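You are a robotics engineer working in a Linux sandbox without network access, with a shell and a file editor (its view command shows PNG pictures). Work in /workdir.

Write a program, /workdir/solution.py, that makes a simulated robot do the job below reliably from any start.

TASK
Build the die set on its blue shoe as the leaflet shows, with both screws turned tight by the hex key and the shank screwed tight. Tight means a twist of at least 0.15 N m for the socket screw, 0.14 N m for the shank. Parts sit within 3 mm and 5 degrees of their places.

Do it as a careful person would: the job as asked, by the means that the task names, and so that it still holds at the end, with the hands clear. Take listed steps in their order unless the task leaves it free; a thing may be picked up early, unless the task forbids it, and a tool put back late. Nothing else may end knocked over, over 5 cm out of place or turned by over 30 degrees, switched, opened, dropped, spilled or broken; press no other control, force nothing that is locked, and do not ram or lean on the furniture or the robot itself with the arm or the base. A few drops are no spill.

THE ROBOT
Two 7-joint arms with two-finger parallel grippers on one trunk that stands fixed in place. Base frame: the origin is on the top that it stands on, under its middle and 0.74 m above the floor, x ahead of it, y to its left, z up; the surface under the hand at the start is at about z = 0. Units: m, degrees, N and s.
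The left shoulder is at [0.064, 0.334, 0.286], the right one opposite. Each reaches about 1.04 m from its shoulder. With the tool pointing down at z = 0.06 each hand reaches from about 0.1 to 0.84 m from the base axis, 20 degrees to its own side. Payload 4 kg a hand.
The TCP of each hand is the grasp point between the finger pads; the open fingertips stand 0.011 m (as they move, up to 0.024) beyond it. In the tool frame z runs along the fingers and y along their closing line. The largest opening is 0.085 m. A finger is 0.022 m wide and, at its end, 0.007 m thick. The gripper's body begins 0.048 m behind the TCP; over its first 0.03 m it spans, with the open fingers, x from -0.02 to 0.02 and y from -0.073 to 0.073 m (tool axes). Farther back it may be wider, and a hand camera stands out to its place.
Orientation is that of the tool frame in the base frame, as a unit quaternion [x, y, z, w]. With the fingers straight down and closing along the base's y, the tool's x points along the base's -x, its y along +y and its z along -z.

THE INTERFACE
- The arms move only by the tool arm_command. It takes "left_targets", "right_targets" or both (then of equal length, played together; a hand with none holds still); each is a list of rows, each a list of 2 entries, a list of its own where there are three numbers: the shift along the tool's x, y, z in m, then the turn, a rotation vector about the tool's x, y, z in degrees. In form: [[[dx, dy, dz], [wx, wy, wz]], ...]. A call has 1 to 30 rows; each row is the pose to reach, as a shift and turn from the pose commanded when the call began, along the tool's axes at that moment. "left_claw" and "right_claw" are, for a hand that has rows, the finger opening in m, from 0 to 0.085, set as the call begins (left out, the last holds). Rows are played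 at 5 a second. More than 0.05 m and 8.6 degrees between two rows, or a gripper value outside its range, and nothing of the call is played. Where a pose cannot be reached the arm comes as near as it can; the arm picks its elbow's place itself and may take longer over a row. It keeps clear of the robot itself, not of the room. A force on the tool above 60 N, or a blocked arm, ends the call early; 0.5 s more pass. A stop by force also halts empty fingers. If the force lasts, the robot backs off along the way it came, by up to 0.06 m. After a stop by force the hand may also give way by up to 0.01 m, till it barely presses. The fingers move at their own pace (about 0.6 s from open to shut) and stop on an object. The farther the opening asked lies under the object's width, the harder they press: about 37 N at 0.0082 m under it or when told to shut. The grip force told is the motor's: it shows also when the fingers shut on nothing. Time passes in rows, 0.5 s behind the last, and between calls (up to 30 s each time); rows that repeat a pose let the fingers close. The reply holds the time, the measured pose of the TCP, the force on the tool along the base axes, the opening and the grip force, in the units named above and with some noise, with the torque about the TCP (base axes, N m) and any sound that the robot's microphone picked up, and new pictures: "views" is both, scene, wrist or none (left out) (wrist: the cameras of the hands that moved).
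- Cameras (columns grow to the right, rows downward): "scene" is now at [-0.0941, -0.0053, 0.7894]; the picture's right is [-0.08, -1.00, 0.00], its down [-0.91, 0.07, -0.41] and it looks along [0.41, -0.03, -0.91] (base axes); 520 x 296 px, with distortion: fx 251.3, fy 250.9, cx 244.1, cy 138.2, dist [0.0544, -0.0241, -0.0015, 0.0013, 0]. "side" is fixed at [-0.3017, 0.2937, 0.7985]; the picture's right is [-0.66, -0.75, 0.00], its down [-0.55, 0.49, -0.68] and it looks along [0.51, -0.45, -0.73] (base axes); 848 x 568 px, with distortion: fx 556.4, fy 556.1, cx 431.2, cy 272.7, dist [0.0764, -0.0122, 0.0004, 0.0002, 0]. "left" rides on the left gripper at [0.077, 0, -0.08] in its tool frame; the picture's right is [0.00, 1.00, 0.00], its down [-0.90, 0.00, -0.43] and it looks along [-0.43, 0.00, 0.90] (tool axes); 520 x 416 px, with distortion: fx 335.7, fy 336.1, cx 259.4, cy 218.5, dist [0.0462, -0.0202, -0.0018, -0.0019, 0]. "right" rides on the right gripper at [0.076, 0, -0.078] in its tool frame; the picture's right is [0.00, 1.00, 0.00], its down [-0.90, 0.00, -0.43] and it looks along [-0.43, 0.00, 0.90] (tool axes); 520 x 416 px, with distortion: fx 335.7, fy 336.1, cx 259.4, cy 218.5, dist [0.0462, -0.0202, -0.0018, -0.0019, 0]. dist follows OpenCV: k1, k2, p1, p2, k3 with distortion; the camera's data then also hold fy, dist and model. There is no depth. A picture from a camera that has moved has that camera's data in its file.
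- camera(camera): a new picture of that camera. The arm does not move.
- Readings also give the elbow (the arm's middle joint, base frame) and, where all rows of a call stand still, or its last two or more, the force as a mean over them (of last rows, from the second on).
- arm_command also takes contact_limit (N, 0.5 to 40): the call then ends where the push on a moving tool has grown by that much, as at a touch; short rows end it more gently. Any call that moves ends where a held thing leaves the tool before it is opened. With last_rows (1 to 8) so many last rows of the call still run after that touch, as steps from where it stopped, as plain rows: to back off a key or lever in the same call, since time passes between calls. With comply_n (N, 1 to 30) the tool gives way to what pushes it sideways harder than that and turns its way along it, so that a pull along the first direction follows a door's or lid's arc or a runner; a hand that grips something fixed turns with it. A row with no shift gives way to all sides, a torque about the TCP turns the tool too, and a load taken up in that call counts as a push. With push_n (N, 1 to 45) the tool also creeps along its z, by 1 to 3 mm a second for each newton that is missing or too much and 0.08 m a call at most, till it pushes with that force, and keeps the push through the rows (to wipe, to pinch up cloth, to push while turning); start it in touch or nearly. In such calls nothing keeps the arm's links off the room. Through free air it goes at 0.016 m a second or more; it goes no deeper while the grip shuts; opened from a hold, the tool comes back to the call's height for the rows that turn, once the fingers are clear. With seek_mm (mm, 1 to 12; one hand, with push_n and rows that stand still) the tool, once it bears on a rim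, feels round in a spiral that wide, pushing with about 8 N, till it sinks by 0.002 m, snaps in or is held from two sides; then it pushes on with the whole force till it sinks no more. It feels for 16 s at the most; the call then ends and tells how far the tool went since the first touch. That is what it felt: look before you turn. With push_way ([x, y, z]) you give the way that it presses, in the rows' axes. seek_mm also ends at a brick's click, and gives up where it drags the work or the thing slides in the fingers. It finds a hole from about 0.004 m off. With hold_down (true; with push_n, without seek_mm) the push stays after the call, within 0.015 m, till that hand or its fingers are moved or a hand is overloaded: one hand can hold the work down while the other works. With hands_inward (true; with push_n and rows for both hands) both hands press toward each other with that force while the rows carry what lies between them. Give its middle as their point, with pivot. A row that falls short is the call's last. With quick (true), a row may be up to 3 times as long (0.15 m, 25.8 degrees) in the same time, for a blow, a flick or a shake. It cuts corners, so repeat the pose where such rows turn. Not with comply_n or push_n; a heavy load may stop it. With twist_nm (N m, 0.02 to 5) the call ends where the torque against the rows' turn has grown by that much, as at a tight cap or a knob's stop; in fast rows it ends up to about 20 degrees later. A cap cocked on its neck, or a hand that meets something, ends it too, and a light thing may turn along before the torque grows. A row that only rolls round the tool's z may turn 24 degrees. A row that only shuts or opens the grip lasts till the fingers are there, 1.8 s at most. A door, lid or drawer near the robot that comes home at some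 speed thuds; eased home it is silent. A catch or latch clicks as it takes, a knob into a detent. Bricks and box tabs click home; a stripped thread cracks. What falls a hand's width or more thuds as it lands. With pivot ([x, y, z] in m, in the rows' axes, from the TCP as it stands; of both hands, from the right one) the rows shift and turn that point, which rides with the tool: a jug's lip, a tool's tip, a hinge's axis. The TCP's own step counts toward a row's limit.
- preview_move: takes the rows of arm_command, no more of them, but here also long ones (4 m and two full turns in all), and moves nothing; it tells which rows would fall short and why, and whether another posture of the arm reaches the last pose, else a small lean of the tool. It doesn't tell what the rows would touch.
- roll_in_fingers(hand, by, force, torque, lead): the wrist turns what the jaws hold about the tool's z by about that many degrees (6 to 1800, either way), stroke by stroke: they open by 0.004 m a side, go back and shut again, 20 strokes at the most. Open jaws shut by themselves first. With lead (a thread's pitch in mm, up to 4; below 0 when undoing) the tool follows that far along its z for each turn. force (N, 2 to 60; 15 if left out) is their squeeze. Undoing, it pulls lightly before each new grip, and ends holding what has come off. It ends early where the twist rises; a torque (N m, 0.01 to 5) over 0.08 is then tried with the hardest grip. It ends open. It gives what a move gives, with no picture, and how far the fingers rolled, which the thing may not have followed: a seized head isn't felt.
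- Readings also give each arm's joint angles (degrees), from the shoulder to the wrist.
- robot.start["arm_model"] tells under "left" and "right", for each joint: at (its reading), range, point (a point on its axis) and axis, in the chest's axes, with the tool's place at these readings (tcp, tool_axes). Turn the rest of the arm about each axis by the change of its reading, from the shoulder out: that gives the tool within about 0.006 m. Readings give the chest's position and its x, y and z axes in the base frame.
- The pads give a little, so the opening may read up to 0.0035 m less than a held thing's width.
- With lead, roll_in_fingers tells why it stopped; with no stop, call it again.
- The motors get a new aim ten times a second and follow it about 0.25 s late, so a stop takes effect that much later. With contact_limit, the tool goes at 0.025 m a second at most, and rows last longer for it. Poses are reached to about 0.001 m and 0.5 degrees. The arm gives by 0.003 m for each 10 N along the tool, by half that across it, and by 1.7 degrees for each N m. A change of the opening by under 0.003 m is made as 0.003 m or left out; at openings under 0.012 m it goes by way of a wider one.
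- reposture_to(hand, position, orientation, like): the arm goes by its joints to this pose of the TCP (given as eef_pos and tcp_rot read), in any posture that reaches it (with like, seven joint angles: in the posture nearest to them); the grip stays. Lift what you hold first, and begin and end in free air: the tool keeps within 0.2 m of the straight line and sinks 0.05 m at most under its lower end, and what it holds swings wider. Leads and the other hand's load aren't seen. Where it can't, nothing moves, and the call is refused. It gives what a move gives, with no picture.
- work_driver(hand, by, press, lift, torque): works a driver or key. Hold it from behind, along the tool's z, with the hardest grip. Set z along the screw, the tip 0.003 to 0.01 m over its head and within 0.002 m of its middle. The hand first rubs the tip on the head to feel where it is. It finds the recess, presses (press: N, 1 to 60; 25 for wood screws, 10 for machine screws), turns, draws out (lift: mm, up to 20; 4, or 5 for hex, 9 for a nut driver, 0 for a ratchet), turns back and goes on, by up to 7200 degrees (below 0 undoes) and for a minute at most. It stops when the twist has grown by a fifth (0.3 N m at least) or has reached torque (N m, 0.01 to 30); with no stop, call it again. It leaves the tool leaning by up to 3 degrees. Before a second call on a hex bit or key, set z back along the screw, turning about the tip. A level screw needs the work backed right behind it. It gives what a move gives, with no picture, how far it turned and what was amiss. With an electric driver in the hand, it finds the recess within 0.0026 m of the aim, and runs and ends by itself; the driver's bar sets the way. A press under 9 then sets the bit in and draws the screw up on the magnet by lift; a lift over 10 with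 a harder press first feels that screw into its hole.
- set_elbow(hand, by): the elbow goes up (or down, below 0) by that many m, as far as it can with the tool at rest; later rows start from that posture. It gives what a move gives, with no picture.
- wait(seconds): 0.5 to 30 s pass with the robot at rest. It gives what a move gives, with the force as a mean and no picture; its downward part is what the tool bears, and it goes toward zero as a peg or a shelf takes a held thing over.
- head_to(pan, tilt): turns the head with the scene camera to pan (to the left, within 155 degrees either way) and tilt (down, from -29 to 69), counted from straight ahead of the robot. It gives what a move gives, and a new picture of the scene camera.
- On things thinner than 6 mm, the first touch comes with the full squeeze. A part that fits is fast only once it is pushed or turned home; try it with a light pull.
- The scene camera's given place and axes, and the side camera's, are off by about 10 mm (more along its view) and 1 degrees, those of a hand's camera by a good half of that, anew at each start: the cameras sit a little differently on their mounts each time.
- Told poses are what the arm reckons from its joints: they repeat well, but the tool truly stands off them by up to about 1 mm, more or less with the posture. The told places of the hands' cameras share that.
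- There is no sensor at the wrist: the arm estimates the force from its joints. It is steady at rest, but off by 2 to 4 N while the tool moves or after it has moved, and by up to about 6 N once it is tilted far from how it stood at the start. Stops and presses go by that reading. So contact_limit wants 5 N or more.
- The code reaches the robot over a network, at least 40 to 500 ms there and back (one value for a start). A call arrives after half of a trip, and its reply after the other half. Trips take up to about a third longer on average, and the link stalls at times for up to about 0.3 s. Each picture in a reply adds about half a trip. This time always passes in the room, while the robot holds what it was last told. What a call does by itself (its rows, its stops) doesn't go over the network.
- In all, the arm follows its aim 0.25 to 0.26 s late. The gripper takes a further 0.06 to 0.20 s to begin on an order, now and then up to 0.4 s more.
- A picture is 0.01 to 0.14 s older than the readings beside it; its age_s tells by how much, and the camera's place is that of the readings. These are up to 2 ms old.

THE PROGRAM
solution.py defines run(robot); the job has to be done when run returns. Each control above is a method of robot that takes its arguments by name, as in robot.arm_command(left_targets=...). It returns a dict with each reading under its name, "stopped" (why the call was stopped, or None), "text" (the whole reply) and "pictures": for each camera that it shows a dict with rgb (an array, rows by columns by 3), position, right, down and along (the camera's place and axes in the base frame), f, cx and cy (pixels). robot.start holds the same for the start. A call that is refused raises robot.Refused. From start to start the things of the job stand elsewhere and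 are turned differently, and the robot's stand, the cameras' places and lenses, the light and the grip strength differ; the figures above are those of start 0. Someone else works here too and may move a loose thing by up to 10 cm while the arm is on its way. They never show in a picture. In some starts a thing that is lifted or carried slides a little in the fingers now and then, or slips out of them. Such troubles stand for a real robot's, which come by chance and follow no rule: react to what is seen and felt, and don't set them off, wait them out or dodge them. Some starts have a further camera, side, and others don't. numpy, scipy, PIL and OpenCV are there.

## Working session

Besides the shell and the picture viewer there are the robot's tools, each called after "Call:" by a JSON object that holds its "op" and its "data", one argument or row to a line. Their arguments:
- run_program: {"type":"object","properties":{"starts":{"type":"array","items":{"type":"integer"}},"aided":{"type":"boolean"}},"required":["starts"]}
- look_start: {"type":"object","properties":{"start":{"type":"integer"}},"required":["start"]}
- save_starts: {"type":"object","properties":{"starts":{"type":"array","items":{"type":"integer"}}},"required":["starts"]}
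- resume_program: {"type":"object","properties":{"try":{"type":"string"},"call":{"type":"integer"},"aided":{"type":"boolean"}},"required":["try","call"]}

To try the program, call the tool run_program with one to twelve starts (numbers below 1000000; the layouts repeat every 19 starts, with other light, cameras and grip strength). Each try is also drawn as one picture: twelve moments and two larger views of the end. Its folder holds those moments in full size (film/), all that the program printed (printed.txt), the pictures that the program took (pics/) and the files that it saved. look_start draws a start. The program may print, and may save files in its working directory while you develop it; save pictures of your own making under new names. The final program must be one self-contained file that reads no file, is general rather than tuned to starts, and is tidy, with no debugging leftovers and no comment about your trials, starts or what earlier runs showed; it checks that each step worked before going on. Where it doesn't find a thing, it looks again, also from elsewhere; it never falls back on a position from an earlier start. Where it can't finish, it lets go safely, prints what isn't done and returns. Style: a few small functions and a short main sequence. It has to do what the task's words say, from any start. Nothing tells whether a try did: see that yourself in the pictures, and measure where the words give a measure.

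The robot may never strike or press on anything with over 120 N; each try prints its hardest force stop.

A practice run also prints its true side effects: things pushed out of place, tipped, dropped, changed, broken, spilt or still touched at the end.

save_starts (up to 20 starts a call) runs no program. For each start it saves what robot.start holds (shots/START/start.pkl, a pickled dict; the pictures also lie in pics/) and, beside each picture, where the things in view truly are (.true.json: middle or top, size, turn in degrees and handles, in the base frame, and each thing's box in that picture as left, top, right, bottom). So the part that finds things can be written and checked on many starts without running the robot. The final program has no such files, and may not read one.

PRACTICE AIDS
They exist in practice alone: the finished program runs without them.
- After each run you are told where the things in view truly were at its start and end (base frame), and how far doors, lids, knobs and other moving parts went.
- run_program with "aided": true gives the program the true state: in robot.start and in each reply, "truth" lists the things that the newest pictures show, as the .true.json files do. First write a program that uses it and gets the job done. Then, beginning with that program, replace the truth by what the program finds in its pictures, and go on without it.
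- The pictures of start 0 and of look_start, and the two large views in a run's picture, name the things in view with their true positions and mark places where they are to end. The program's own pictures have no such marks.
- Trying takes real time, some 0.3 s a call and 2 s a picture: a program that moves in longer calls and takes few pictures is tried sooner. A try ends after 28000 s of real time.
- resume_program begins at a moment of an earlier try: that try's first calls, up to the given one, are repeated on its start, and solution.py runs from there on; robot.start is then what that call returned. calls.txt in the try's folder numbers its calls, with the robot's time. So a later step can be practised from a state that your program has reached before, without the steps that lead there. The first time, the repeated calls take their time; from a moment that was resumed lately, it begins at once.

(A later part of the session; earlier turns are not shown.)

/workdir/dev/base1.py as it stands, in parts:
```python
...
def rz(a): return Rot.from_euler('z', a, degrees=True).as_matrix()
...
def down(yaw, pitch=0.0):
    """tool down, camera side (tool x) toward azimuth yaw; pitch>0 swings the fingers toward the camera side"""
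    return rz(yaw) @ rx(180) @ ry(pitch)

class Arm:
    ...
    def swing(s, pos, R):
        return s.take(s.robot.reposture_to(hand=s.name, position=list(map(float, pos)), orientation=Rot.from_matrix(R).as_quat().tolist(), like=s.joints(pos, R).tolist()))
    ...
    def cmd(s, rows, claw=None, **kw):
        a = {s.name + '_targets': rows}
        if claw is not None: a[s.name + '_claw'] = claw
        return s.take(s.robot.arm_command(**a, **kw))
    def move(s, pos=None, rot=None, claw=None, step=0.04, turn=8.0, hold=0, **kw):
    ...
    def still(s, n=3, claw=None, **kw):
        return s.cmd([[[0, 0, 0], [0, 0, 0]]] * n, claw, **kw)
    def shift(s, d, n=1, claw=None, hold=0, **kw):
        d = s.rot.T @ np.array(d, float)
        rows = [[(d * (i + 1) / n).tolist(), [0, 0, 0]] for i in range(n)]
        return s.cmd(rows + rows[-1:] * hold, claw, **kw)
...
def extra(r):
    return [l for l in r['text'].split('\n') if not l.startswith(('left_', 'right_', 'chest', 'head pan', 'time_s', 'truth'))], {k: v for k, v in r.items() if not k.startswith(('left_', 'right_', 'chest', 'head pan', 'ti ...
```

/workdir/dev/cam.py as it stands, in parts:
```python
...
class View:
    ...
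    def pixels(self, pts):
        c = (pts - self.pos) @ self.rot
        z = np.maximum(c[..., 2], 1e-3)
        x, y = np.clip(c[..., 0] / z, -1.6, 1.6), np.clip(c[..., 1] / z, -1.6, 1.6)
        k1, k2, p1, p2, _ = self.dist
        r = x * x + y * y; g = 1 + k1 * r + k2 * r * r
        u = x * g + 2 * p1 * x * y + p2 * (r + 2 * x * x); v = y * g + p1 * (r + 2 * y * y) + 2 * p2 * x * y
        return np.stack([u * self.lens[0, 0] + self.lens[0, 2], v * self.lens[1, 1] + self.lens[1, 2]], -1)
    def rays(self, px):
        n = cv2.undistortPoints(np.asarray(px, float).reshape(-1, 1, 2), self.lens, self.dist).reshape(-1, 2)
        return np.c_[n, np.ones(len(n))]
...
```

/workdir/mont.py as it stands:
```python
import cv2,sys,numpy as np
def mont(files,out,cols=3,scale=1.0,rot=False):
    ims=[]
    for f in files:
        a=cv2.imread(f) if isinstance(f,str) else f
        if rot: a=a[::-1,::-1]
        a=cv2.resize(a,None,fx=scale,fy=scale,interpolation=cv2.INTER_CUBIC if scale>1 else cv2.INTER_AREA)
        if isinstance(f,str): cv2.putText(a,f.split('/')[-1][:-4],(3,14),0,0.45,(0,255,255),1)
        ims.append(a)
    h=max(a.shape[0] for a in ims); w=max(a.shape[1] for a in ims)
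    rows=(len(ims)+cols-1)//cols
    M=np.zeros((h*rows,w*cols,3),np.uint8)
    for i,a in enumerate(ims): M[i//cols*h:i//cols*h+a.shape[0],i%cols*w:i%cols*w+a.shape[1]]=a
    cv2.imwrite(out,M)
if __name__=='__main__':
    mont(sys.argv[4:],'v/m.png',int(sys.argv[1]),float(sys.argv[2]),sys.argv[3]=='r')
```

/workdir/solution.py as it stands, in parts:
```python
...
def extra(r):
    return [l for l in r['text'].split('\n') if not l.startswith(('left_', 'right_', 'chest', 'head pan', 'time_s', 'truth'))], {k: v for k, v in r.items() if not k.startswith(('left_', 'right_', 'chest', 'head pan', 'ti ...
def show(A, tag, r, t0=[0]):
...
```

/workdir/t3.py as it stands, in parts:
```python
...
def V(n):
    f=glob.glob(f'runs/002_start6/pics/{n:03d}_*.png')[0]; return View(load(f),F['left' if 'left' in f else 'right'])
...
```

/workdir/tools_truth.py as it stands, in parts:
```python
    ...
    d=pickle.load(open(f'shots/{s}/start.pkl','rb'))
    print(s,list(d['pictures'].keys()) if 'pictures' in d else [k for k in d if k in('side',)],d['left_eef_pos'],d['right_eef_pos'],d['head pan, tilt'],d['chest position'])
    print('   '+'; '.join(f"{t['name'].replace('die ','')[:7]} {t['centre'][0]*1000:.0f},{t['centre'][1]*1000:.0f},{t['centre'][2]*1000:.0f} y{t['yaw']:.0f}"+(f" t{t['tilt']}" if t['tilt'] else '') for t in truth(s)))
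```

View /workdir/v/m.png

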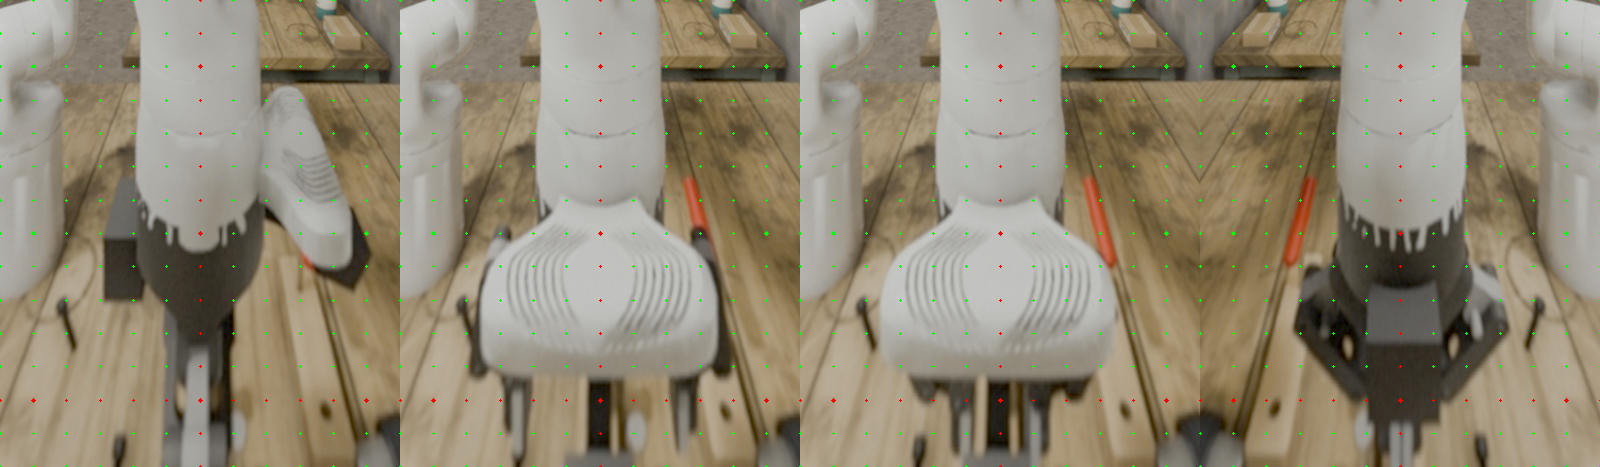

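```bash
cd /workdir; cat > dev/e4.py <<'E'
def show(A, tag, r=None):
    r = A.last
    print(f"{tag} t={r['time_s']:.0f} pos={(A.pos*1000).round(1)} F={A.force} T={A.torque} w={A.width} g={A.grip}", [l[:330] for l in extra(r)[0] if 'joints allow' not in l])
def park(A):
    if A.pos[2] < 0.28: A.move([A.pos[0], A.pos[1], 0.3])
    if abs(A.pos[1]) < 0.55: travel(A, [0.3, 0.6 * A.side, 0.3], down(50 * A.side), 0.3)
def wrap(a): return (a + 180) % 360 - 180
def tip(w): return np.interp(w, [0, .012, .02, .035, .048, .06, .07, .085], [.024, .0244, .0243, .0232, .0214, .019, .0164, .011])
def polar(A, pos, R):
    W = np.array(pos) - R[:, 2] * 0.3095 - A.shoulder
    az = np.degrees(np.arctan2(W[1], W[0]))
    ax = np.cross([0, 0, -1], R[:, 2]); n = np.linalg.norm(ax)
    tilt = ax / max(n, 1e-9) * np.arctan2(n, -R[2, 2])
    x = Rot.from_rotvec(-tilt).apply(R[:, 0])
    return np.array([az, np.hypot(*W[:2]), pos[2], *tilt[:2], wrap(np.degrees(np.arctan2(x[1], x[0])) - az)])
def unpolar(A, s):
    R = Rot.from_rotvec([s[3], s[4], 0]).as_matrix() @ down(s[0] + s[5])
    p = A.shoulder + rz(s[0]) @ [s[1], 0, 0] + R[:, 2] * 0.3095; p[2] = s[2]
    return p, R
def travel(A, pos, R, z, claw=None, **kw):
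    a, b = polar(A, A.pos, A.rot), polar(A, pos, R)
    a2, b2 = a.copy(), b.copy(); a2[2] = b2[2] = max(z, min(a[2], b[2]))
    a2[2] = max(a2[2], a[2]); b2[2] = max(b2[2], b[2])
    way = []
    for u, v in ((a, a2), (a2, b2), (b2, b)):
        d = abs(v - u)
        n = int(np.ceil(max(np.linalg.norm([np.radians(d[0]) * 0.7 + np.hypot(d[3], d[4]) * 0.31, d[1], d[2]]) / 0.045, (abs(v[0] + v[5] - u[0] - u[5]) + np.degrees(np.hypot(d[3], d[4]))) / 8) - 1e-3))
        way += [unpolar(A, u + (v - u) * (i + 1) / n) for i in range(n)]
    while way:
        rows = [[(A.rot.T @ (p - A.pos)).tolist(), Rot.from_matrix(A.rot.T @ r).as_rotvec(degrees=True).tolist()] for p, r in way[:20]]
        way = way[20:]
        r = A.cmd(rows, claw, **({} if way else kw))
        if r['stopped']: show(A, 'travel stopped'); break
def best_yaw(A, pos, yaws):
    return min(yaws, key=lambda y: abs(polar(A, pos, down(y))[5]))
def pick(A, xy, ztip, yaw, w, z=0.16):
    p = np.array([*xy, ztip + tip(w)]); R = down(yaw)
    travel(A, p + [0, 0, 0.08], R, z, claw=min(0.085, w + 0.02))
    A.move(p + [0, 0, 0.02], R); A.move(p, R, step=0.005, contact_limit=8); show(A, ' down')
    A.still(5, claw=0.0); show(A, ' grip'); g = A.pos.copy()
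    A.move(p + [0, 0, 0.06 if ztip < 0.06 else 0.04], R, step=0.02, views='wrist'); show(A, ' lift')
    return g[2]
def insert(A, xy, z_in, z_end, yaw, w, z=0.16, force=10):
    R = down(yaw)
    travel(A, [*xy, z_in + 0.02], R, z)
    A.move([*xy, z_in + 0.005], R, views='wrist'); show(A, ' hover')
    A.move([*xy, z_end - 0.002], R, step=0.003, contact_limit=force); show(A, f' in {z_in*1e3:.1f} end {z_end*1e3:.1f}')
    if A.pos[2] > z_end + 0.0015:
        A.still(10, push_n=15, seek_mm=3); show(A, ' seek')
    A.still(3, claw=min(0.085, w + 0.012)); show(A, ' open')
    A.shift([0, 0, 0.07], 3, views='wrist')
    print('   ', [(t['name'], t['centre'], t['yaw'], t['tilt']) for t in A.last['truth'] if abs(t['centre'][0] - .325) < .04 and abs(t['centre'][1]) < .08 and 'shoe' not in t['name']])
def handover(A, B, off, up_a, wB, depth):
    """off: the part's top in A's frame, up_a: its axis in A's frame"""
    H = np.array([0.32, 0.0, 0.19]); zA = np.array([0, -A.side, -1]) / 2 ** .5; up = np.array([0, -A.side, 1]) / 2 ** .5
    RA = np.c_[up, np.cross(zA, up), zA] @ np.array([up_a, np.cross([0, 0, 1], np.sign(up_a[0]) * np.array([1, 0, 0])), np.cross(up_a, [0, np.sign(up_a[0]), 0])])
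    RB = np.c_[[1.0, 0, 0], np.cross(-up, [1.0, 0, 0]), -up]
    travel(A, H - RA @ off, RA, 0.18)
    pB = H + up * (tip(wB) - depth)
    travel(B, pB + up * 0.06, RB, 0.2, claw=wB + 0.016, views='wrist')
    B.move(pB + up * 0.02, RB, views='wrist')
    B.move(pB, RB, step=0.005, contact_limit=6); show(B, ' take')
    B.still(5, claw=0); show(B, ' shut'); show(A, ' giver')
    A.still(3, claw=min(0.085, A.width + 0.015))
    B.move(pB + up * 0.06, RB, step=0.02, views='wrist'); show(B, ' away')
    A.move(A.pos - A.rot[:, 2] * 0.05); park(A)
def run(robot):
    L, R = Arm(robot, 'left'), Arm(robot, 'right')
    S = np.array([0.325, 0.0])
    for A in (L, R):
        A.move([A.pos[0], A.pos[1], 0.32]); A.swing([0.3, 0.6 * A.side, 0.32], down(50 * A.side))
    print('block'); g = pick(R, (0.264, 0.298), 0.003, best_yaw(R, (0.264, 0.298, 0), (22, -158)), 0.048)
    insert(R, S, g + 0.042, g + 0.020, 90, 0.048)
    print('bush'); g = pick(R, (0.206, 0.185), 0.008, 70, 0.02)
    insert(R, S, g + 0.036, g + 0.030, 0, 0.02)
    R.move([*S, 0.07], down(0), claw=0, hold=2); R.move([*S, 0.055], down(0), step=0.003, contact_limit=15); show(R, 'press bush 60')
    park(R)
    print('stripper'); g = pick(L, (0.349, 0.202), 0.002, best_yaw(L, (0.349, 0.202, 0), (39, -141)), 0.048)
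    insert(L, S, g + 0.042, g + 0.036, -90, 0.048)
    for c, a, hole in (((0.228, -0.169), -92, (0.339, -0.021)), ((0.148, -0.262), -58, (0.311, 0.021))):
        print('screw'); u = rz(a) @ [1, 0, 0]
        y = best_yaw(L, (*c, 0), (a, a + 180)); sg = 1 if y == a else -1
        g = pick(L, np.array(c) - u[:2] * 0.008, 0.001, y, 0.008)
        handover(L, R, np.array([0.031 * sg, 0, g - 0.0066]), np.array([sg * 0.998, 0, -0.065]), 0.013, 0.013)
        z = tip(0.013) - 0.013 + 0.046
        insert(R, hole, 0.048 + z, 0.020 + z, 50, 0.013, force=6)
        park(R)
E
cat dev/base1.py dev/e4.py > solution.py
```

```text
(no output)
```

Call:
{"op": "run_program", "data": {
  "starts": [6],
  "aided": true
}}

```text
start 6: the program crashed; ended at 226 s after 79 calls; force stops 0; side effects: none; picture: runs/005_start6/film.png
truly, at the start (base frame, m): thin pillar middle [0.295, -0.159, 0.056], turned -90.0 degrees; thick pillar middle [0.295, -0.199, 0.056], turned -90.0 degrees; die block middle [0.264, 0.298, 0.008], turned 22.0 degrees; die bush middle [0.206, 0.185, 0.008], turned 5.0 degrees; stripper plate middle [0.349, 0.202, 0.006], turned 39.0 degrees; die spring middle [0.206, 0.115, 0.025], turned -36.0 degrees; die spring middle [0.483, 0.182, 0.025], turned 147.0 degrees; top plate middle [0.438, 0.068, 0.01], turned 98.0 degrees; punch middle [0.329, -0.17, 0.028], turned 141.0 degrees; socket screw middle [0.228, -0.169, 0.005], turned 88.0 degrees; socket screw middle [0.148, -0.262, 0.005], turned 122.0 degrees; shank middle [0.455, -0.176, 0.018], turned 174.0 degrees; hex key middle [0.41, -0.271, 0.063], turned -90.0 degrees; leaflet middle [0.631, -0.016, 0.133], turned -86.0 degrees; carton middle [0.691, -0.365, 0.025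], turned -89.0 degrees; die shoe middle [0.325, 0.0, 0.021], turned -90.0 degrees
truly, at the end (base frame, m): thin pillar middle [0.295, -0.159, 0.056], turned -89.0 degrees; thick pillar middle [0.295, -0.199, 0.056], turned -90.0 degrees; die block middle [0.325, 0.001, 0.028], turned 90.0 degrees; die bush middle [0.325, 0.001, 0.038], turned -65.0 degrees; stripper plate middle [0.321, 0.011, 0.051], turned -97.0 degrees; die spring middle [0.206, 0.115, 0.025], turned -36.0 degrees; die spring middle [0.483, 0.182, 0.025], turned 147.0 degrees; top plate middle [0.438, 0.068, 0.01], turned 98.0 degrees; punch middle [0.329, -0.17, 0.028], turned 141.0 degrees; socket screw middle [0.228, -0.169, 0.005], turned 88.0 degrees; socket screw middle [0.148, -0.262, 0.005], turned 122.0 degrees; shank middle [0.455, -0.176, 0.018], turned 174.0 degrees; hex key middle [0.41, -0.271, 0.063], turned -90.0 degrees; die shoe middle [0.325, 0.001, 0.021], turned -90.0 degrees
[ 0.38 -0.13 -0.7 ] w=0.0 g=31.7 []
 hover t=175 pos=[339.3 -21.2 110.9] F=[-1.5 -0.8 -1.1] T=[ 0.25 -0.27 -0.01] w=0.0 g=31.5 []
 in 105.4 end 77.4 t=178 pos=[339.  -21.1  81.3] F=[-2.  -1.  -0.2] T=[ 0.38 -0.07 -0.1 ] w=0.0 g=31.3 ["stopped in row 12 (right hand): the force on the tool changed by as much as was asked; the commanded pose now lies on the row's line, as far along as the tool got"]
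 seek t=196 pos=[344.4 -23.3  72.4] F=[-0.2 -1.7  4.7] T=[ 0.13 -0.14 -0.11] w=0.0 g=31.5 ['the right tool went since the first touch: [0.0038, -0.0009, -0.0064]']
 open t=198 pos=[345.1 -23.7  74.4] F=[-0.6 -0.8  1.2] T=[ 0.23 -0.13 -0.1 ] w=0.0257 g=0.0 []
    [('die block', [0.325, 0.001, 0.028], 90.0, 0), ('die bush', [0.325, 0.001, 0.038], -65.0, 1), ('stripper plate', [0.321, 0.011, 0.051], -97.0, 18)]
screw
 down t=220 pos=[ 154.9 -253.   133.8] F=[-0.9 -0.5 -0.1] T=[-0.09 -0.32  0.04] w=0.0281 g=0.0 ["left hand out of reach, approached as far as the arm can: row 1 (row 1: the arm would meet the robot's body; short by 0.004 m and 0.0 degrees)"]
 grip t=222 pos=[ 154.8 -253.   133.6] F=[-0.9 -0.5 -0.3] T=[-0.07 -0.32  0.04] w=0.0 g=30.9 []
 lift t=223 pos=[ 150.4 -254.1  115.7] F=[-0.3 -0.4  0.6] T=[-0.01 -0.2  -0.01] w=0.0 g=31.7 ["left hand out of reach, approached as far as the arm can: row 2 (row 2: the arm would meet the robot's body; short by 0.015 m and 0.0 degrees)"]
Traceback (most recent call last):
  File "solution.py", line 151, in run
    handover(L, R, np.array([0.031 * sg, 0, g - 0.0066]), np.array([sg * 0.998, 0, -0.065]), 0.013, 0.013)
    ~~~~~~~~^^^^^^^^^^^^^^^^^^^^^^^^^^^^^^^^^^^^^^^^^^^^^^^^^^^^^^^^^^^^^^^^^^^^^^^^^^^^^^^^^^^^^^^^^^^^^^
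  File "solution.py", line 125, in handover
    travel(A, H - RA @ off, RA, 0.18)
    ~~~~~~^^^^^^^^^^^^^^^^^^^^^^^^^^^
  File "solution.py", line 99, in travel
    r = A.cmd(rows, claw, **({} if way else kw))
  File "solution.py", line 42, in cmd
    return s.take(s.robot.arm_command(**a, **kw))
                  ~~~~~~~~~~~~~~~~~~~^^^^^^^^^^^
Refused: row 1 steps farther than a row can; nothing moved
```

```bash
cd /workdir; sed -e 's/the force on the tool changed by as much as was asked; the commanded pose now lies on the row.s line, as far along as the tool got/TOUCH/' $(ls -d runs/* | tail -1)/printed.txt | cut -c1-420; tail -1 $(ls -d runs/* | tail -1)/calls.txt
```

```text
block
 down t=31 pos=[263.3 297.9  23.8] F=[-0.8  1.  -1.5] T=[ 0.02  0.05 -0.09] w=0.068 g=0.1 []
 grip t=33 pos=[263.5 297.9  24.2] F=[-0.7  0.9  0.8] T=[-0.07 -0.09 -0.07] w=0.0479 g=38.9 []
 lift t=35 pos=[264.1 297.4  83.8] F=[-1.6  0.5 -4.5] T=[-0.06 -0.2  -0.08] w=0.0479 g=38.6 []
 hover t=40 pos=[326.2   0.3  71.1] F=[ 0.1 -0.6 -5.1] T=[ 0.14 -0.07  0.04] w=0.0479 g=38.7 []
 in 66.2 end 44.2 t=42 pos=[324.8  -1.   44.1] F=[ 1.3 -1.9  0.7] T=[-0.22  0.1   0.06] w=0.0479 g=38.6 []
 open t=45 pos=[324.8  -1.   44.1] F=[-0.1  1.  -0.6] T=[-0.1   0.06  0.  ] w=0.0597 g=0.0 []
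    [('die block', [0.325, 0.0, 0.028], 90.0, 0)]
bush
 down t=52 pos=[205.6 184.2  31.8] F=[-1.3  0.6 -1.9] T=[ 0.08  0.01 -0.03] w=0.0396 g=0.1 []
 grip t=54 pos=[206.  184.   31.7] F=[-1.   0.1 -1.8] T=[-0.02 -0.12  0.  ] w=0.0201 g=39.2 []
 lift t=56 pos=[205.7 185.   92.9] F=[ 0.1  0.8 -2.5] T=[-0.13  0.01 -0.14] w=0.0201 g=39.0 []
 hover t=61 pos=[325.1  -0.4  73. ] F=[-0.9  0.9  0.3] T=[-0.04 -0.11 -0.02] w=0.0201 g=39.4 []
 in 67.7 end 61.7 t=63 pos=[325.3  -0.2  65.8] F=[-0.4 -0.2  0. ] T=[ 0.13  0.09 -0.03] w=0.0201 g=38.5 ["stopped in row 5 (right hand): TOUCH"]
 seek t=72 pos=[327.3  -1.4  63.5] F=[-0.7  0.  -0.8] T=[ 0.15  0.05 -0.11] w=0.0201 g=38.8 ['the right tool went since the first touch: [0.0021, -0.0014, -0.0023]', 'stopped in row 10 (right hand): it sank and bears again, or is held from two sides; the commanded pose is now the measured one']
 open t=74 pos=[327.5  -1.3  63.9] F=[ 0.  -0.8  0.7] T=[ 0.22 -0.01 -0.06] w=0.0317 g=0.1 []
    [('die block', [0.326, 0.0, 0.028], 90.0, 0), ('die bush', [0.327, 0.0, 0.04], -66.0, 2)]
press bush 60 t=79 pos=[324.4  -0.2  70.8] F=[-0.8  0.3  0.1] T=[ 0.08 -0.02 -0.14] w=0.0 g=31.6 ["stopped in row 4 (right hand): TOUCH"]
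stripper
 down t=97 pos=[349.1 201.3  23.9] F=[-0.4 -0.7  1.3] T=[-0.09 -0.14  0.03] w=0.0683 g=0.0 []
 grip t=99 pos=[349.4 201.3  23.6] F=[-1.1 -0.9  3.3] T=[ 0.   -0.13 -0.01] w=0.0479 g=38.5 []
 lift t=101 pos=[349.  203.   83.8] F=[-0.8  0.7 -2.3] T=[-0.27 -0.23 -0.03] w=0.0479 g=38.8 []
 hover t=108 pos=[325.3  -0.2  70.7] F=[ 0.2 -1.6 -1.3] T=[ 0.03 -0.12  0.04] w=0.0479 g=39.2 []
 in 65.6 end 59.6 t=109 pos=[325.2   0.3  70.8] F=[ 0.5  0.  -1.9] T=[-0.17 -0.08  0.05] w=0.0479 g=38.6 ["stopped in row 3 (left hand): TOUCH"]
 seek t=126 pos=[322.5  -0.5  69.6] F=[-0.6 -0.9  6.5] T=[-0.31 -0.31 -0.01] w=0.0479 g=39.1 ['the left tool went since the first touch: [-0.003, -0.0006, -0.0009]']
 open t=128 pos=[322.5  -0.4  69.6] F=[ 0.3 -1.   0.9] T=[-0.17 -0.07 -0.02] w=0.0607 g=0.1 []
    [('die block', [0.326, 0.0, 0.028], 90.0, 0), ('die bush', [0.326, 0.0, 0.038], -65.0, 0), ('stripper plate', [0.322, 0.0, 0.052], -90.0, 0)]
screw
 down t=136 pos=[ 227.4 -162.    39.1] F=[-2.6  1.   2.4] T=[-0.41 -0.35 -0.13] w=0.0277 g=0.1 ["stopped in row 4 (left hand): TOUCH"]
 grip t=138 pos=[ 228.6 -161.2   38.4] F=[-0.1  0.2  0.8] T=[-0.37  0.   -0.07] w=0.0 g=31.5 []
 lift t=139 pos=[ 228.  -160.8   85.8] F=[-1.6 -0.7  1. ] T=[-0.05 -0.32 -0.05] w=0.0 g=31.6 []
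 take t=156 pos=[320.2  -7.7 198.1] F=[-1.3 -1.7 -1.7] T=[ 0.19 -0.37 -0.41] w=0.0287 g=0.0 []
 shut t=158 pos=[320.3  -7.9 198.2] F=[-1.3 -1.7 -1.8] T=[ 0.2  -0.37 -0.41] w=0.0 g=31.2 []
 giver t=146 pos=[320.1  44.1 193.2] F=[-1.   0.7 -1.4] T=[-0.31 -0.08  0.15] w=0.0 g=31.2 []
 away t=161 pos=[320.4 -50.6 241.3] F=[-1.4 -0.9 -2.4] T=[ 0.38 -0.13 -0.7 ] w=0.0 g=31.7 []
 hover t=175 pos=[339.3 -21.2 110.9] F=[-1.5 -0.8 -1.1] T=[ 0.25 -0.27 -0.01] w=0.0 g=31.5 []
 in 105.4 end 77.4 t=178 pos=[339.  -21.1  81.3] F=[-2.  -1.  -0.2] T=[ 0.38 -0.07 -0.1 ] w=0.0 g=31.3 ["stopped in row 12 (right hand): TOUCH"]
 seek t=196 pos=[344.4 -23.3  72.4] F=[-0.2 -1.7  4.7] T=[ 0.13 -0.14 -0.11] w=0.0 g=31.5 ['the right tool went since the first touch: [0.0038, -0.0009, -0.0064]']
 open t=198 pos=[345.1 -23.7  74.4] F=[-0.6 -0.8  1.2] T=[ 0.23 -0.13 -0.1 ] w=0.0257 g=0.0 []
    [('die block', [0.325, 0.001, 0.028], 90.0, 0), ('die bush', [0.325, 0.001, 0.038], -65.0, 1), ('stripper plate', [0.321, 0.011, 0.051], -97.0, 18)]
screw
 down t=220 pos=[ 154.9 -253.   133.8] F=[-0.9 -0.5 -0.1] T=[-0.09 -0.32  0.04] w=0.0281 g=0.0 ["left hand out of reach, approached as far as the arm can: row 1 (row 1: the arm would meet the robot's body; short by 0.004 m and 0.0 degrees)"]
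 grip t=222 pos=[ 154.8 -253.   133.6] F=[-0.9 -0.5 -0.3] T=[-0.07 -0.32  0.04] w=0.0 g=30.9 []
 lift t=223 pos=[ 150.4 -254.1  115.7] F=[-0.3 -0.4  0.6] T=[-0.01 -0.2  -0.01] w=0.0 g=31.7 ["left hand out of reach, approached as far as the arm can: row 2 (row 2: the arm would meet the robot's body; short by 0.015 m and 0.0 degrees)"]
Traceback (most recent call last):
  File "solution.py", line 151, in run
    handover(L, R, np.array([0.031 * sg, 0, g - 0.0066]), np.array([sg * 0.998, 0, -0.065]), 0.013, 0.013)
    ~~~~~~~~^^^^^^^^^^^^^^^^^^^^^^^^^^^^^^^^^^^^^^^^^^^^^^^^^^^^^^^^^^^^^^^^^^^^^^^^^^^^^^^^^^^^^^^^^^^^^^
  File "solution.py", line 125, in handover
    travel(A, H - RA @ off, RA, 0.18)
    ~~~~~~^^^^^^^^^^^^^^^^^^^^^^^^^^^
  File "solution.py", line 99, in travel
    r = A.cmd(rows, claw, **({} if way else kw))
  File "solution.py", line 42, in cmd
    return s.take(s.robot.arm_command(**a, **kw))
                  ~~~~~~~~~~~~~~~~~~~^^^^^^^^^^^
Refused: row 1 steps farther than a row can; nothing moved
78 226.0 s arm_command
```

```bash
cd /workdir; cat > t6.py <<'E'
from t3 import *
from mont import mont
a,b=V(2),V(4)
g=lambda v: cv2.GaussianBlur(v.rgb.mean(-1).astype(np.float32),(0,0),2)-cv2.GaussianBlur(v.rgb.mean(-1).astype(np.float32),(0,0),10)
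ga,gb=g(a),g(b)
U,W=np.meshgrid(np.arange(170,350,2),np.arange(335,410,2)); r=a.rays(np.c_[U.ravel(),W.ravel()])@a.rot.T
for x in np.arange(0.72,1.1,0.02):
    P=a.pos+r*((x-a.pos[0])/r[:,:1]); px=b.pixels(P)
    ok=(px[:,0]>150)&(px[:,0]<370)&(px[:,1]>325)&(px[:,1]<414)
    if ok.sum()>50: print(round(x,2),ok.sum(),round(np.corrcoef(ga[W.ravel(),U.ravel()][ok],ndi.map_coordinates(gb,px[ok].T[::-1],order=1))[0,1],2),end=' | ')
mont(['shots/1/pics/000_scene.png','shots/1/pics/000_right.png','shots/1/pics/000_left.png']+[f'shots/{s}/pics/000_scene.png' for s in (2,7,15)],'v/m.png',3)
E
python3 t6.py
```

```text
0.74 235 -0.93 | 0.76 558 -0.32 | 0.78 826 0.24 | 0.8 1055 0.52 | 0.82 1252 0.44 | 0.84 1420 0.29 | 0.86 1570 0.19 | 0.88 1701 0.12 | 0.9 1819 0.03 | 0.92 1924 -0.04 | 0.94 2017 -0.07 | 0.96 2102 -0.06 | 0.98 2181 -0.04 | 1.0 2254 -0.02 | 1.02 2318 0.0 | 1.04 2380 0.01 | 1.06 2434 0.02 | 1.08 2486 0.03 | 1.1 2533 0.04 | 
```

View /workdir/v/m.png

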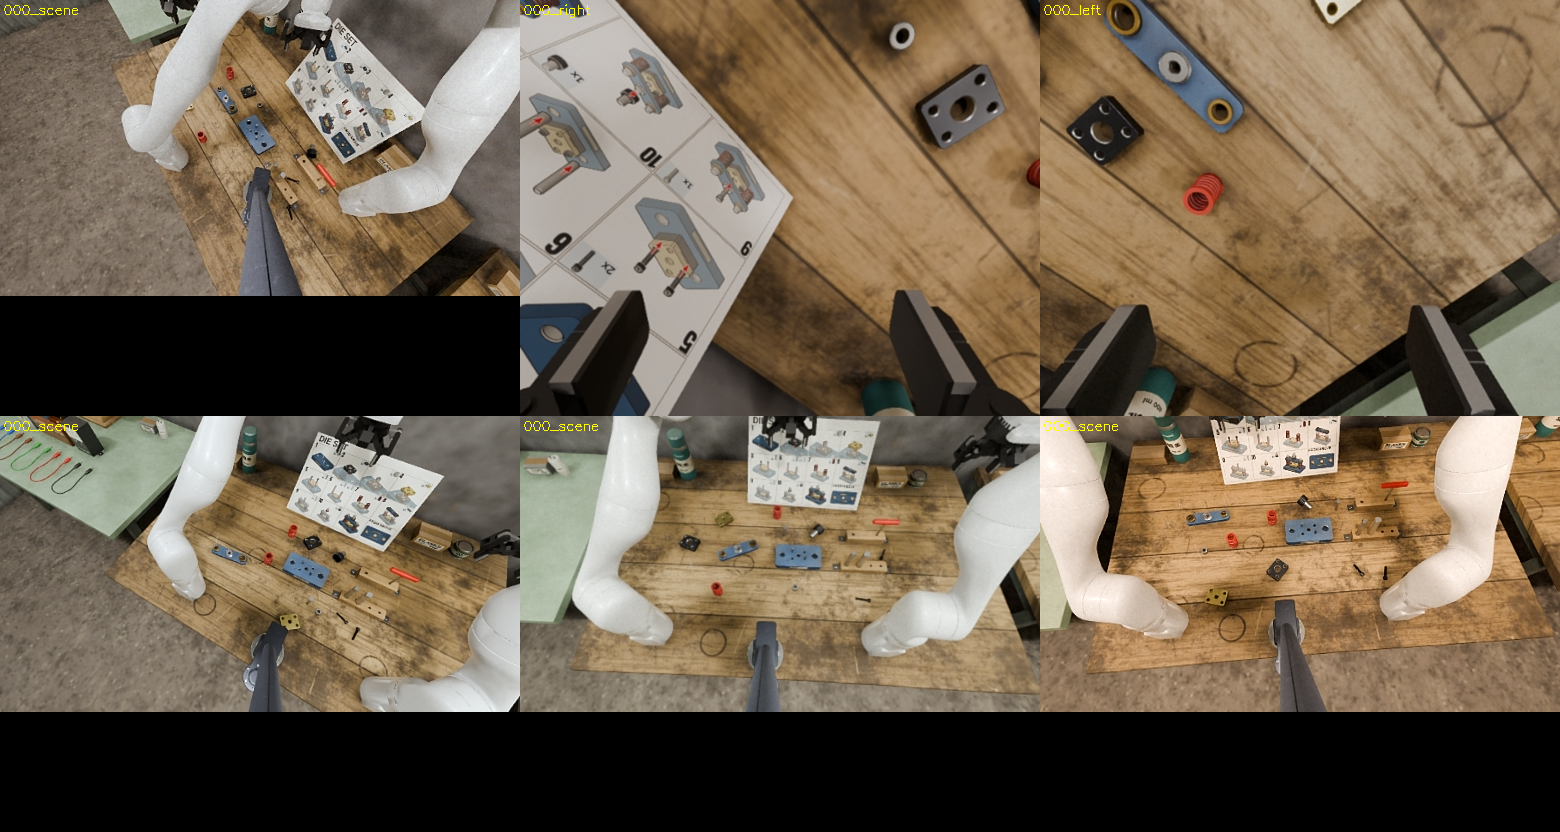

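```bash
cd /workdir; cat > dev/a_world.py <<'E'
"""Builds the die set on its shoe: die block, bush, stripper plate, screws, pillars, springs, top plate, punch, shank."""
from collections import namedtuple

import cv2
import numpy as np
from scipy.optimize import least_squares
from scipy.spatial.transform import Rotation

MM = 0.001
UP = np.array([0.0, 0.0, 1.0])
inv, norm = np.linalg.inv, np.linalg.norm


class Trouble(Exception):
    """A step did not go as it should."""


# ---------------------------------------------------------------- poses (4 x 4 matrices; m and degrees)

def shift(x=0.0, y=0.0, z=0.0):
    pose = np.eye(4)
    pose[:3, 3] = x, y, z
    return pose


def turn(x=0.0, y=0.0, z=0.0):
    pose = np.eye(4)
    pose[:3, :3] = Rotation.from_rotvec([x, y, z], degrees=True).as_matrix()
    return pose


def apply(pose, points):
    return np.asarray(points) @ pose[:3, :3].T + pose[:3, 3]


def rotvec(pose):
    return Rotation.from_matrix(pose[:3, :3]).as_rotvec(degrees=True)


def heading(way):
    return np.degrees(np.arctan2(way[1], way[0]))


def wrap(angle):
    return (angle + 180) % 360 - 180


def swing(start, end):
    """The shortest turn that takes one direction into another."""
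    axis = np.cross(start, end)
    if norm(axis) < 1e-9:
        return turn(x=0 if np.dot(start, end) > 0 else 180)
    return turn(*axis / norm(axis) * np.degrees(np.arctan2(norm(axis), np.dot(start, end))))


def downward(place, yaw, pitch=0.0):
    """A tool pose with the fingers down and the camera toward yaw."""
    return shift(*place) @ turn(z=yaw) @ turn(x=180) @ turn(y=pitch)


# ---------------------------------------------------------------- the shapes of things (given in mm)

Solid = namedtuple("Solid", "frame half corner")


def slab(length, width, foot, top, corner=0.0, at=(0, 0), lean=np.eye(4)):
    """A prism with rounded corners."""
    frame = shift(at[0] * MM, at[1] * MM, (foot + top) / 2 * MM) @ lean
    return Solid(frame, np.array([length, width, top - foot]) / 2 * MM, corner * MM)


def rod(diameter, foot, top, **where):
    return slab(diameter, diameter, foot, top, diameter / 2, **where)


def link(start, end, radius):
    """A rod between two points (m)."""
    frame = shift(*(start + end) / 2) @ swing(UP, end - start)
    return Solid(frame, np.array([radius, radius, norm(end - start) / 2]), radius)


def placed(pose, solids):
    return [solid._replace(frame=pose @ solid.frame) for solid in solids]


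def distance(points, solids):
    """From each point to the nearest solid; below zero inside."""
    nearest = np.full(points.shape[:-1], 1.0)
    for frame, half, corner in solids:
        q = np.abs((points - frame[:3, 3]) @ frame[:3, :3]) - half + [corner, corner, 0]
        side = np.hypot(*np.moveaxis(np.maximum(q[..., :2], 0), -1, 0)) + np.minimum(q[..., :2].max(-1), 0) - corner
        gap = np.hypot(np.maximum(side, 0), np.maximum(q[..., 2], 0)) + np.minimum(np.maximum(side, q[..., 2]), 0)
        nearest = np.minimum(nearest, gap)
    return nearest


def skin(solid, spacing):
    """Points that cover a solid's surface."""
    axes = [np.linspace(-h, h, int(np.ceil(2 * h / spacing)) + 1) for h in solid.half]
    points = np.stack(np.meshgrid(*axes), -1).reshape(-1, 3)
    points = points[(np.abs(points) > solid.half - 1e-9).any(1)]
    core = np.clip(points[:, :2], solid.corner - solid.half[:2], solid.half[:2] - solid.corner)
    out = points[:, :2] - core
    points[:, :2] = core + out * np.minimum(1, solid.corner / np.maximum(norm(out, axis=1, keepdims=True), 1e-9))
    return apply(solid.frame, points)


Kind = namedtuple("Kind", "solids rings colour rests symmetry", defaults=((0,), 0))
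DOWELS, TAPPED, BORES = [(-21, 14), (21, -14)], [(21, 14), (-21, -14)], {"thin": -56, "thick": 56}
CORNER_HOLES = DOWELS + TAPPED

# rings: (x, y, z, diameter) of the edges of holes and chamfers; rests: the tilts in which the thing can lie;
# symmetry: the turn about its axis that leaves it alike (0 for round things)
KINDS = {
    "shoe": Kind([slab(156, 84, 0, 20, 8)] + [rod(8, 20, 42, at=at) for at in DOWELS],
                 [(-56, 0, 20, 19), (-56, 0, 19, 16.5), (56, 0, 20, 23), (56, 0, 19, 20.5), (0, 0, 20, 13)]
                 + [(*at, 20, 9) for at in TAPPED], "blue", (0,), 360),
    "die block": Kind([slab(60, 48, 0, 16, 4)], [(0, 0, 16, 22)] + [(*at, 16, 10) for at in CORNER_HOLES],
                      "dark", (0,), 180),
    "bush": Kind([rod(20, 0, 16)], [(0, 0, 16, 10.5)], "steel", (0, 90)),
    "stripper plate": Kind([slab(60, 48, 0, 12, 4)], [(0, 0, 12, 13.5)] + [(*at, 12, 10) for at in CORNER_HOLES],
                           "brass", (0,), 180),
    "screw": Kind([rod(8, 0, 38), rod(13, 38, 46)], [], "dark", (86,)),
    "thin pillar": Kind([rod(16, 0, 100)], [(0, 0, 100, 13)], "steel", (0, 90)),
    "thick pillar": Kind([rod(20, 0, 100)], [(0, 0, 100, 17)], "steel", (0, 90)),
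    "spring": Kind([rod(30, 0, 50)], [(0, 0, 50, 22)], "red", (0, 90)),
    "top plate": Kind([slab(146, 40, 0, 12, 10), rod(26, 12, 18, at=(-56, 0)), rod(30, 12, 18, at=(56, 0)),
                       rod(27, 12, 20)], [(-56, 0, 18, 17), (56, 0, 18, 21), (0, 0, 20, 11)], "blue", (0,), 360),
    "punch": Kind([rod(10, 0, 50), rod(16, 50, 56)], [], "steel", (0, 86)),
    "shank": Kind([rod(35, 0, 24), rod(20, 24, 52)], [], "dark", (0, 106, 91)),
    "hex key": Kind([rod(6.5, 0, 100), rod(16.5, 66, 150, lean=turn(y=90))], [], "red", (0,), 180),
}


class Thing:
    def __init__(self, kind, pose):
        self.kind, self.pose = kind, pose
        self.shape = KINDS[kind]

    @property
    def solids(self):
        return placed(self.pose, self.shape.solids)

    @property
    def height(self):
        return max(solid.frame[2, 3] + np.abs(solid.frame[2, :3]) @ solid.half for solid in self.shape.solids)

    @property
    def middle(self):
        return apply(self.pose, UP * self.height / 2)

    @property
    def upright(self):
        return self.pose[2, 2] > 0.9


def resting(kind, place, yaw, tilt=0.0, level=0.0):
    """A thing with its middle over place, tilted from upright toward yaw and bearing on the given level."""
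    thing = Thing(kind, turn(z=yaw) @ turn(y=tilt))
    lowest = min(skin(solid, min(solid.half))[:, 2].min() for solid in thing.solids)
    thing.pose = shift(*(np.asarray(place[:2]) - thing.middle[:2]), level - lowest) @ thing.pose
    return thing


E
cat > dev/b_arm.py <<'E'
# ---------------------------------------------------------------- the arms

OPEN = 0.085
STILL = [[0, 0, 0], [0, 0, 0]]
HEAD_POST = [rod(110, 0, 70), slab(170, 76, 60, 105, 10, at=(-20, 0)),
             link(np.array([0.03, 0, 0.1]), np.array([-0.09, 0, 0.8]), 0.028)]


def fingertip(opening):
    """How far the fingertips stand beyond the TCP."""
    return np.interp(opening, [0, 0.016, 0.035, 0.048, 0.06, 0.07, OPEN],
                     [0.024, 0.0244, 0.0232, 0.0214, 0.019, 0.0164, 0.011])


def finger_solids(opening):
    tip, gap = fingertip(opening) / MM, opening / 2 / MM
    return [slab(width, thick, tip - back, tip - front, at=(0, side * (gap + thick / 2))) for side in (-1, 1)
            for width, thick, front, back in ((22, 8, 0, 20), (22, 16, 20, 32), (38, 28, 32, 56))]


HAND_BODY = [slab(40, 140, -78, -46, 8), rod(80, -140, -70), slab(22, 42, -125, -58, at=(-47, 0)),
             slab(62, 100, -175, -65, 8, at=(72, 0)), rod(90, -310, -140)]
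BODY_POINTS = np.concatenate([skin(solid, 0.022) for solid in HAND_BODY[:4]] + [skin(HAND_BODY[4], 0.045)])


class Arm:
    def __init__(self, robot, name):
        self.robot, self.name = robot, name
        self.side = 1 if name == "left" else -1
        model = robot.start["arm_model"][name]
        points = np.array(model["point"]) + robot.start["chest position"]
        self.shoulder = np.array([*points[0, :2], points[1, 2]])
        self.upper, self.fore = norm(points[3] - points[1]), norm(points[5] - points[3])
        self.hand = norm(np.array(model["tcp"]) - model["point"][5])
        self.mount = np.zeros(6)
        self.load = self.grip = None
        self.read(robot.start)

    def read(self, reply):
        self.reply = reply
        self.pose = shift(*reply[f"{self.name}_eef_pos"])
        self.pose[:3, :3] = Rotation.from_quat(reply[f"{self.name}_tcp_rot"]).as_matrix()
        self.opening = reply[f"{self.name}_grip_width"]
        self.force = np.array(reply[f"{self.name}_force"])
        self.elbow = np.array(reply[f"{self.name}_elbow"])
        self.angles = reply[f"{self.name}_joint angles"]
        return reply

    def wrist(self, pose):
        return pose[:3, 3] - self.hand * pose[:3, 2]

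    def posture(self, pose):
        """The joint angles for a tool pose with the elbow up, and the elbow's place."""
        way = self.wrist(pose) - self.shoulder
        bend = np.arccos(np.clip((way @ way - self.upper ** 2 - self.fore ** 2) / (2 * self.upper * self.fore), -1, 1))
        lean = np.arctan2(norm(way[:2]), way[2]) - np.arctan2(self.fore * np.sin(bend), self.upper + self.fore * np.cos(bend))
        upper_arm = turn(z=heading(way)) @ turn(y=np.degrees(lean))
        rest = (upper_arm @ turn(y=np.degrees(bend))).T @ turn(*rotvec(pose)) @ turn(z=180)
        roll, nod = heading(rest[:, 2]), np.degrees(np.arccos(np.clip(rest[2, 2], -1, 1)))
        spin = heading([-rest[2, 0], rest[2, 1]])
        angles = [-heading(way) * self.side, np.degrees(lean), 0, np.degrees(bend), roll * self.side, nod, spin * self.side]
        return np.array(angles), self.shoulder + upper_arm[:3, 2] * self.upper

    def slack(self, pose):
        """How many degrees the posture for a pose keeps from the nearest joint limit."""
        angles = self.posture(pose)[0]
        return min(angles[3] - 10, 143 - angles[3], 115 - angles[5], angles[5] - 10, 170 - abs(angles[6]))

    @property
    def base(self):
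        return link(self.shoulder * [1, 1, 0], self.shoulder + UP * 0.06, 0.058)

    @property
    def solids(self):
        return ([self.base, link(self.shoulder, self.elbow, 0.058), link(self.elbow, self.wrist(self.pose), 0.055)]
                + placed(self.pose, HAND_BODY + finger_solids(self.opening)))

    def clearance(self, poses, opening, solids, load=()):
        """The least room between the solids and this arm, with its load, at any of the poses."""
        fine = np.concatenate([skin(solid, 0.011) for solid in finger_solids(opening) + list(load)])
        room = 1.0
        for pose in poses:
            tips, body = apply(pose, fine), apply(pose, BODY_POINTS)
            near = [s for s in solids + [self.base]
                    if distance(apply(pose, [[0, 0, 0], [0, 0, -0.12], [0, 0, -0.25]]), [s]).min() < 0.17]
            forearm = np.linspace(self.wrist(pose), self.posture(pose)[1], 8)
            room = min(room, distance(tips, near).min(), distance(body, near).min() - 0.004, body[:, 2].min() - 0.004,
                       distance(forearm, [s for s in solids if s.frame[2, 3] > 0.15]).min() - 0.06)
        return room

    def polar(self, pose):
        """A tool pose as the wrist's bearing and reach from the shoulder, the height, the tilt and the spin."""
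        way = self.wrist(pose) - self.shoulder
        tilt = swing(-UP, pose[:3, 2])
        spin = wrap(heading((tilt.T @ pose)[:, 0]) - heading(way))
        return np.array([heading(way), norm(way[:2]), pose[2, 3], *rotvec(tilt)[:2], spin])

    def unpolar(self, bearing, reach, height, tilt_x, tilt_y, spin):
        pose = turn(tilt_x, tilt_y) @ downward((0, 0, 0), bearing + spin)
        place = self.shoulder + apply(turn(z=bearing), [reach, 0, 0]) + self.hand * pose[:3, 2]
        return shift(place[0], place[1], height) @ pose

    def route(self, goal, height):
        """Poses that lead up to a height, round the shoulder and down to the goal, a row apart."""
        start, end = self.polar(self.pose), self.polar(goal)
        corners = [start, start.copy(), end.copy(), end]
        for corner in corners[1:3]:
            rise = max(height - corner[2], 0)
            above = self.wrist(self.unpolar(*corner))[2] + rise - self.shoulder[2]
            corner[2] += rise
            if rise > 0:
                corner[1] = min(corner[1], np.sqrt((self.upper + self.fore - 0.01) ** 2 - above ** 2))
        poses = []
        for a, b in zip(corners, corners[1:]):
            if np.allclose(a, b):
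                continue
            probe = [self.unpolar(*a + (b - a) * k / 8) for k in range(9)]
            steps = [inv(p) @ q for p, q in zip(probe, probe[1:])]
            count = int(8 * max(max(norm(s[:3, 3]) / 0.047, norm(rotvec(s)) / 8.2) for s in steps)) + 1
            poses += [self.unpolar(*a + (b - a) * (k + 1) / count) for k in range(count)]
        return poses or [goal]

    def rows(self, poses):
        rows, last = [], np.zeros(3)
        for pose in poses:
            step = inv(self.pose) @ pose
            angle = rotvec(step)
            other = angle * (1 - 360 / max(norm(angle), 1e-9))
            last = min(angle, other, key=lambda a: norm(a - last))
            rows.append([step[:3, 3].tolist(), last.tolist()])
        return rows

    def can_follow(self, poses):
        every = int(np.ceil(len(poses) / 29))
        rows = self.rows(poses[::-1][::every][::-1])
        return "fall short" not in self.robot.preview_move(**{f"{self.name}_targets": rows})["text"]

    def command(self, rows, opening=None, **options):
        if opening is not None:
            options[f"{self.name}_claw"] = float(np.clip(opening, 0, OPEN))
        return self.read(self.robot.arm_command(**{f"{self.name}_targets": rows}, **options))

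    def follow(self, poses, opening=None):
        for first in range(0, len(poses), 30):
            chunk = poses[first:first + 30]
            stopped = self.command(self.rows(chunk), opening)["stopped"]
            miss = inv(self.pose) @ chunk[-1]
            if stopped or norm(miss[:3, 3]) > 0.003 or norm(rotvec(miss)) > 1.5:
                raise Trouble(f"the {self.name} arm did not get there ({stopped or 'out of reach'})")

    def line(self, goal, step=0.04):
        """Poses along the straight line to the goal."""
        way, angle = goal[:3, 3] - self.pose[:3, 3], rotvec(inv(self.pose) @ goal)
        count = min(int(max(norm(way) / step, norm(angle) / 8)) + 1, 30)
        return [shift(*way * (k + 1) / count) @ self.pose @ turn(*angle * (k + 1) / count) for k in range(count)]

    def feel(self, goal, force, step=0.005):
        """Goes straight to the goal, or till it meets that force; tells whether it did."""
        return bool(self.command(self.rows(self.line(goal, step)), contact_limit=force)["stopped"])

    def fingers(self, opening):
        self.command([STILL], opening)

    def reposture(self, goal):
        quat = Rotation.from_matrix(goal[:3, :3]).as_quat()
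        self.read(self.robot.reposture_to(hand=self.name, position=goal[:3, 3].tolist(), orientation=quat.tolist(),
                                          like=self.posture(goal)[0].tolist()))

    def picture(self):
        return self.read(self.robot.camera(camera=self.name))["pictures"][self.name]


E
cat > dev/e5.py <<'E'
import pickle, time
np.set_printoptions(precision=4, suppress=True, linewidth=200)
def run(robot):
    L, R = arms = [Arm(robot, n) for n in ('left', 'right')]
    T = {t['name']: t for t in robot.start['truth']}
    c = T['thin pillar']['centre']; yaw = T['thin pillar']['yaw']
    S = shift(c[0], c[1], 0) @ turn(z=yaw) @ shift(-0.159, 0.03, 0)
    wall = placed(S, [slab(3000, 100, 0, 2000, at=(0, 510))])
    park = {}
    for A in sorted(arms, key=lambda a: -abs(a.pose[1, 3])):
        A.follow(A.line(shift(z=0.36 - A.pose[2, 3]) @ A.pose))
        for b in (70, 45, 20, 0):
            p = A.unpolar(b * A.side, 0.22, 0.42, 0, 0, 0)
            if A.clearance(A.route(p, 0.36), OPEN, wall) > 0.03: break
        park[A] = p; A.reposture(p); print(A.name, b, A.angles, A.posture(p)[0], A.reply['time_s'])
    log = []
    for A, B in ((L, R), (R, L)):
        for lat, dep in ((0.32, 0.08), (0.32, -0.16), (0.07, -0.18), (0.07, 0.08)):
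            tgt = apply(S, [-lat * A.side, dep, 0]); best = []
            for y in range(0, 360, 30):
                for pitch in (20, 5, -10):
                    p = downward((0, 0, 0), y, pitch)
                    look = p[:3, :3] @ [-np.sin(np.radians(19)), 0, np.cos(np.radians(19))]
                    p = shift(*(tgt - look * 0.37 / -look[2] - apply(p, [0.077, 0, -0.08]))) @ p
                    if A.slack(p) > 2: best.append((abs(pitch - 20) * 3 + abs(A.polar(p)[5] - A.polar(A.pose)[5]) * 0.3 + abs(A.polar(p)[5]) * 0.2, p))
            for cost, p in sorted(best, key=lambda b: b[0]):
                way = A.route(p, 0.3)
                if A.clearance(way, OPEN, wall + HEAD_POST + B.solids) > 0.02 and A.can_follow(way):
                    A.follow(way); log.append((A.name, 'survey', A.picture(), A.pose)); print(A.name, lat, dep, A.polar(p), A.reply['time_s']); break
            else: print('none', lat, dep)
        y0 = heading(S[:3, 3] - A.shoulder)
        for spin, z, pitch in ((0, 0.17, 0), (95, 0.15, -12), (-95, 0.15, 0)):
            p = downward((S[0, 3], S[1, 3], z), y0 + spin, pitch)
            A.follow(A.route(p, 0)); log.append((A.name, 'spin', A.picture(), A.pose))
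        A.follow(A.route(park[A], 0.3)); print(A.reply['time_s'], A.angles)
    log.append(('scene', 'scene', robot.camera(camera='scene')['pictures']['scene'], None))
    pickle.dump(log, open('log.pkl', 'wb'))
E
cat dev/a_world.py dev/b_arm.py dev/e5.py > solution.py
```

```text
(no output)
```

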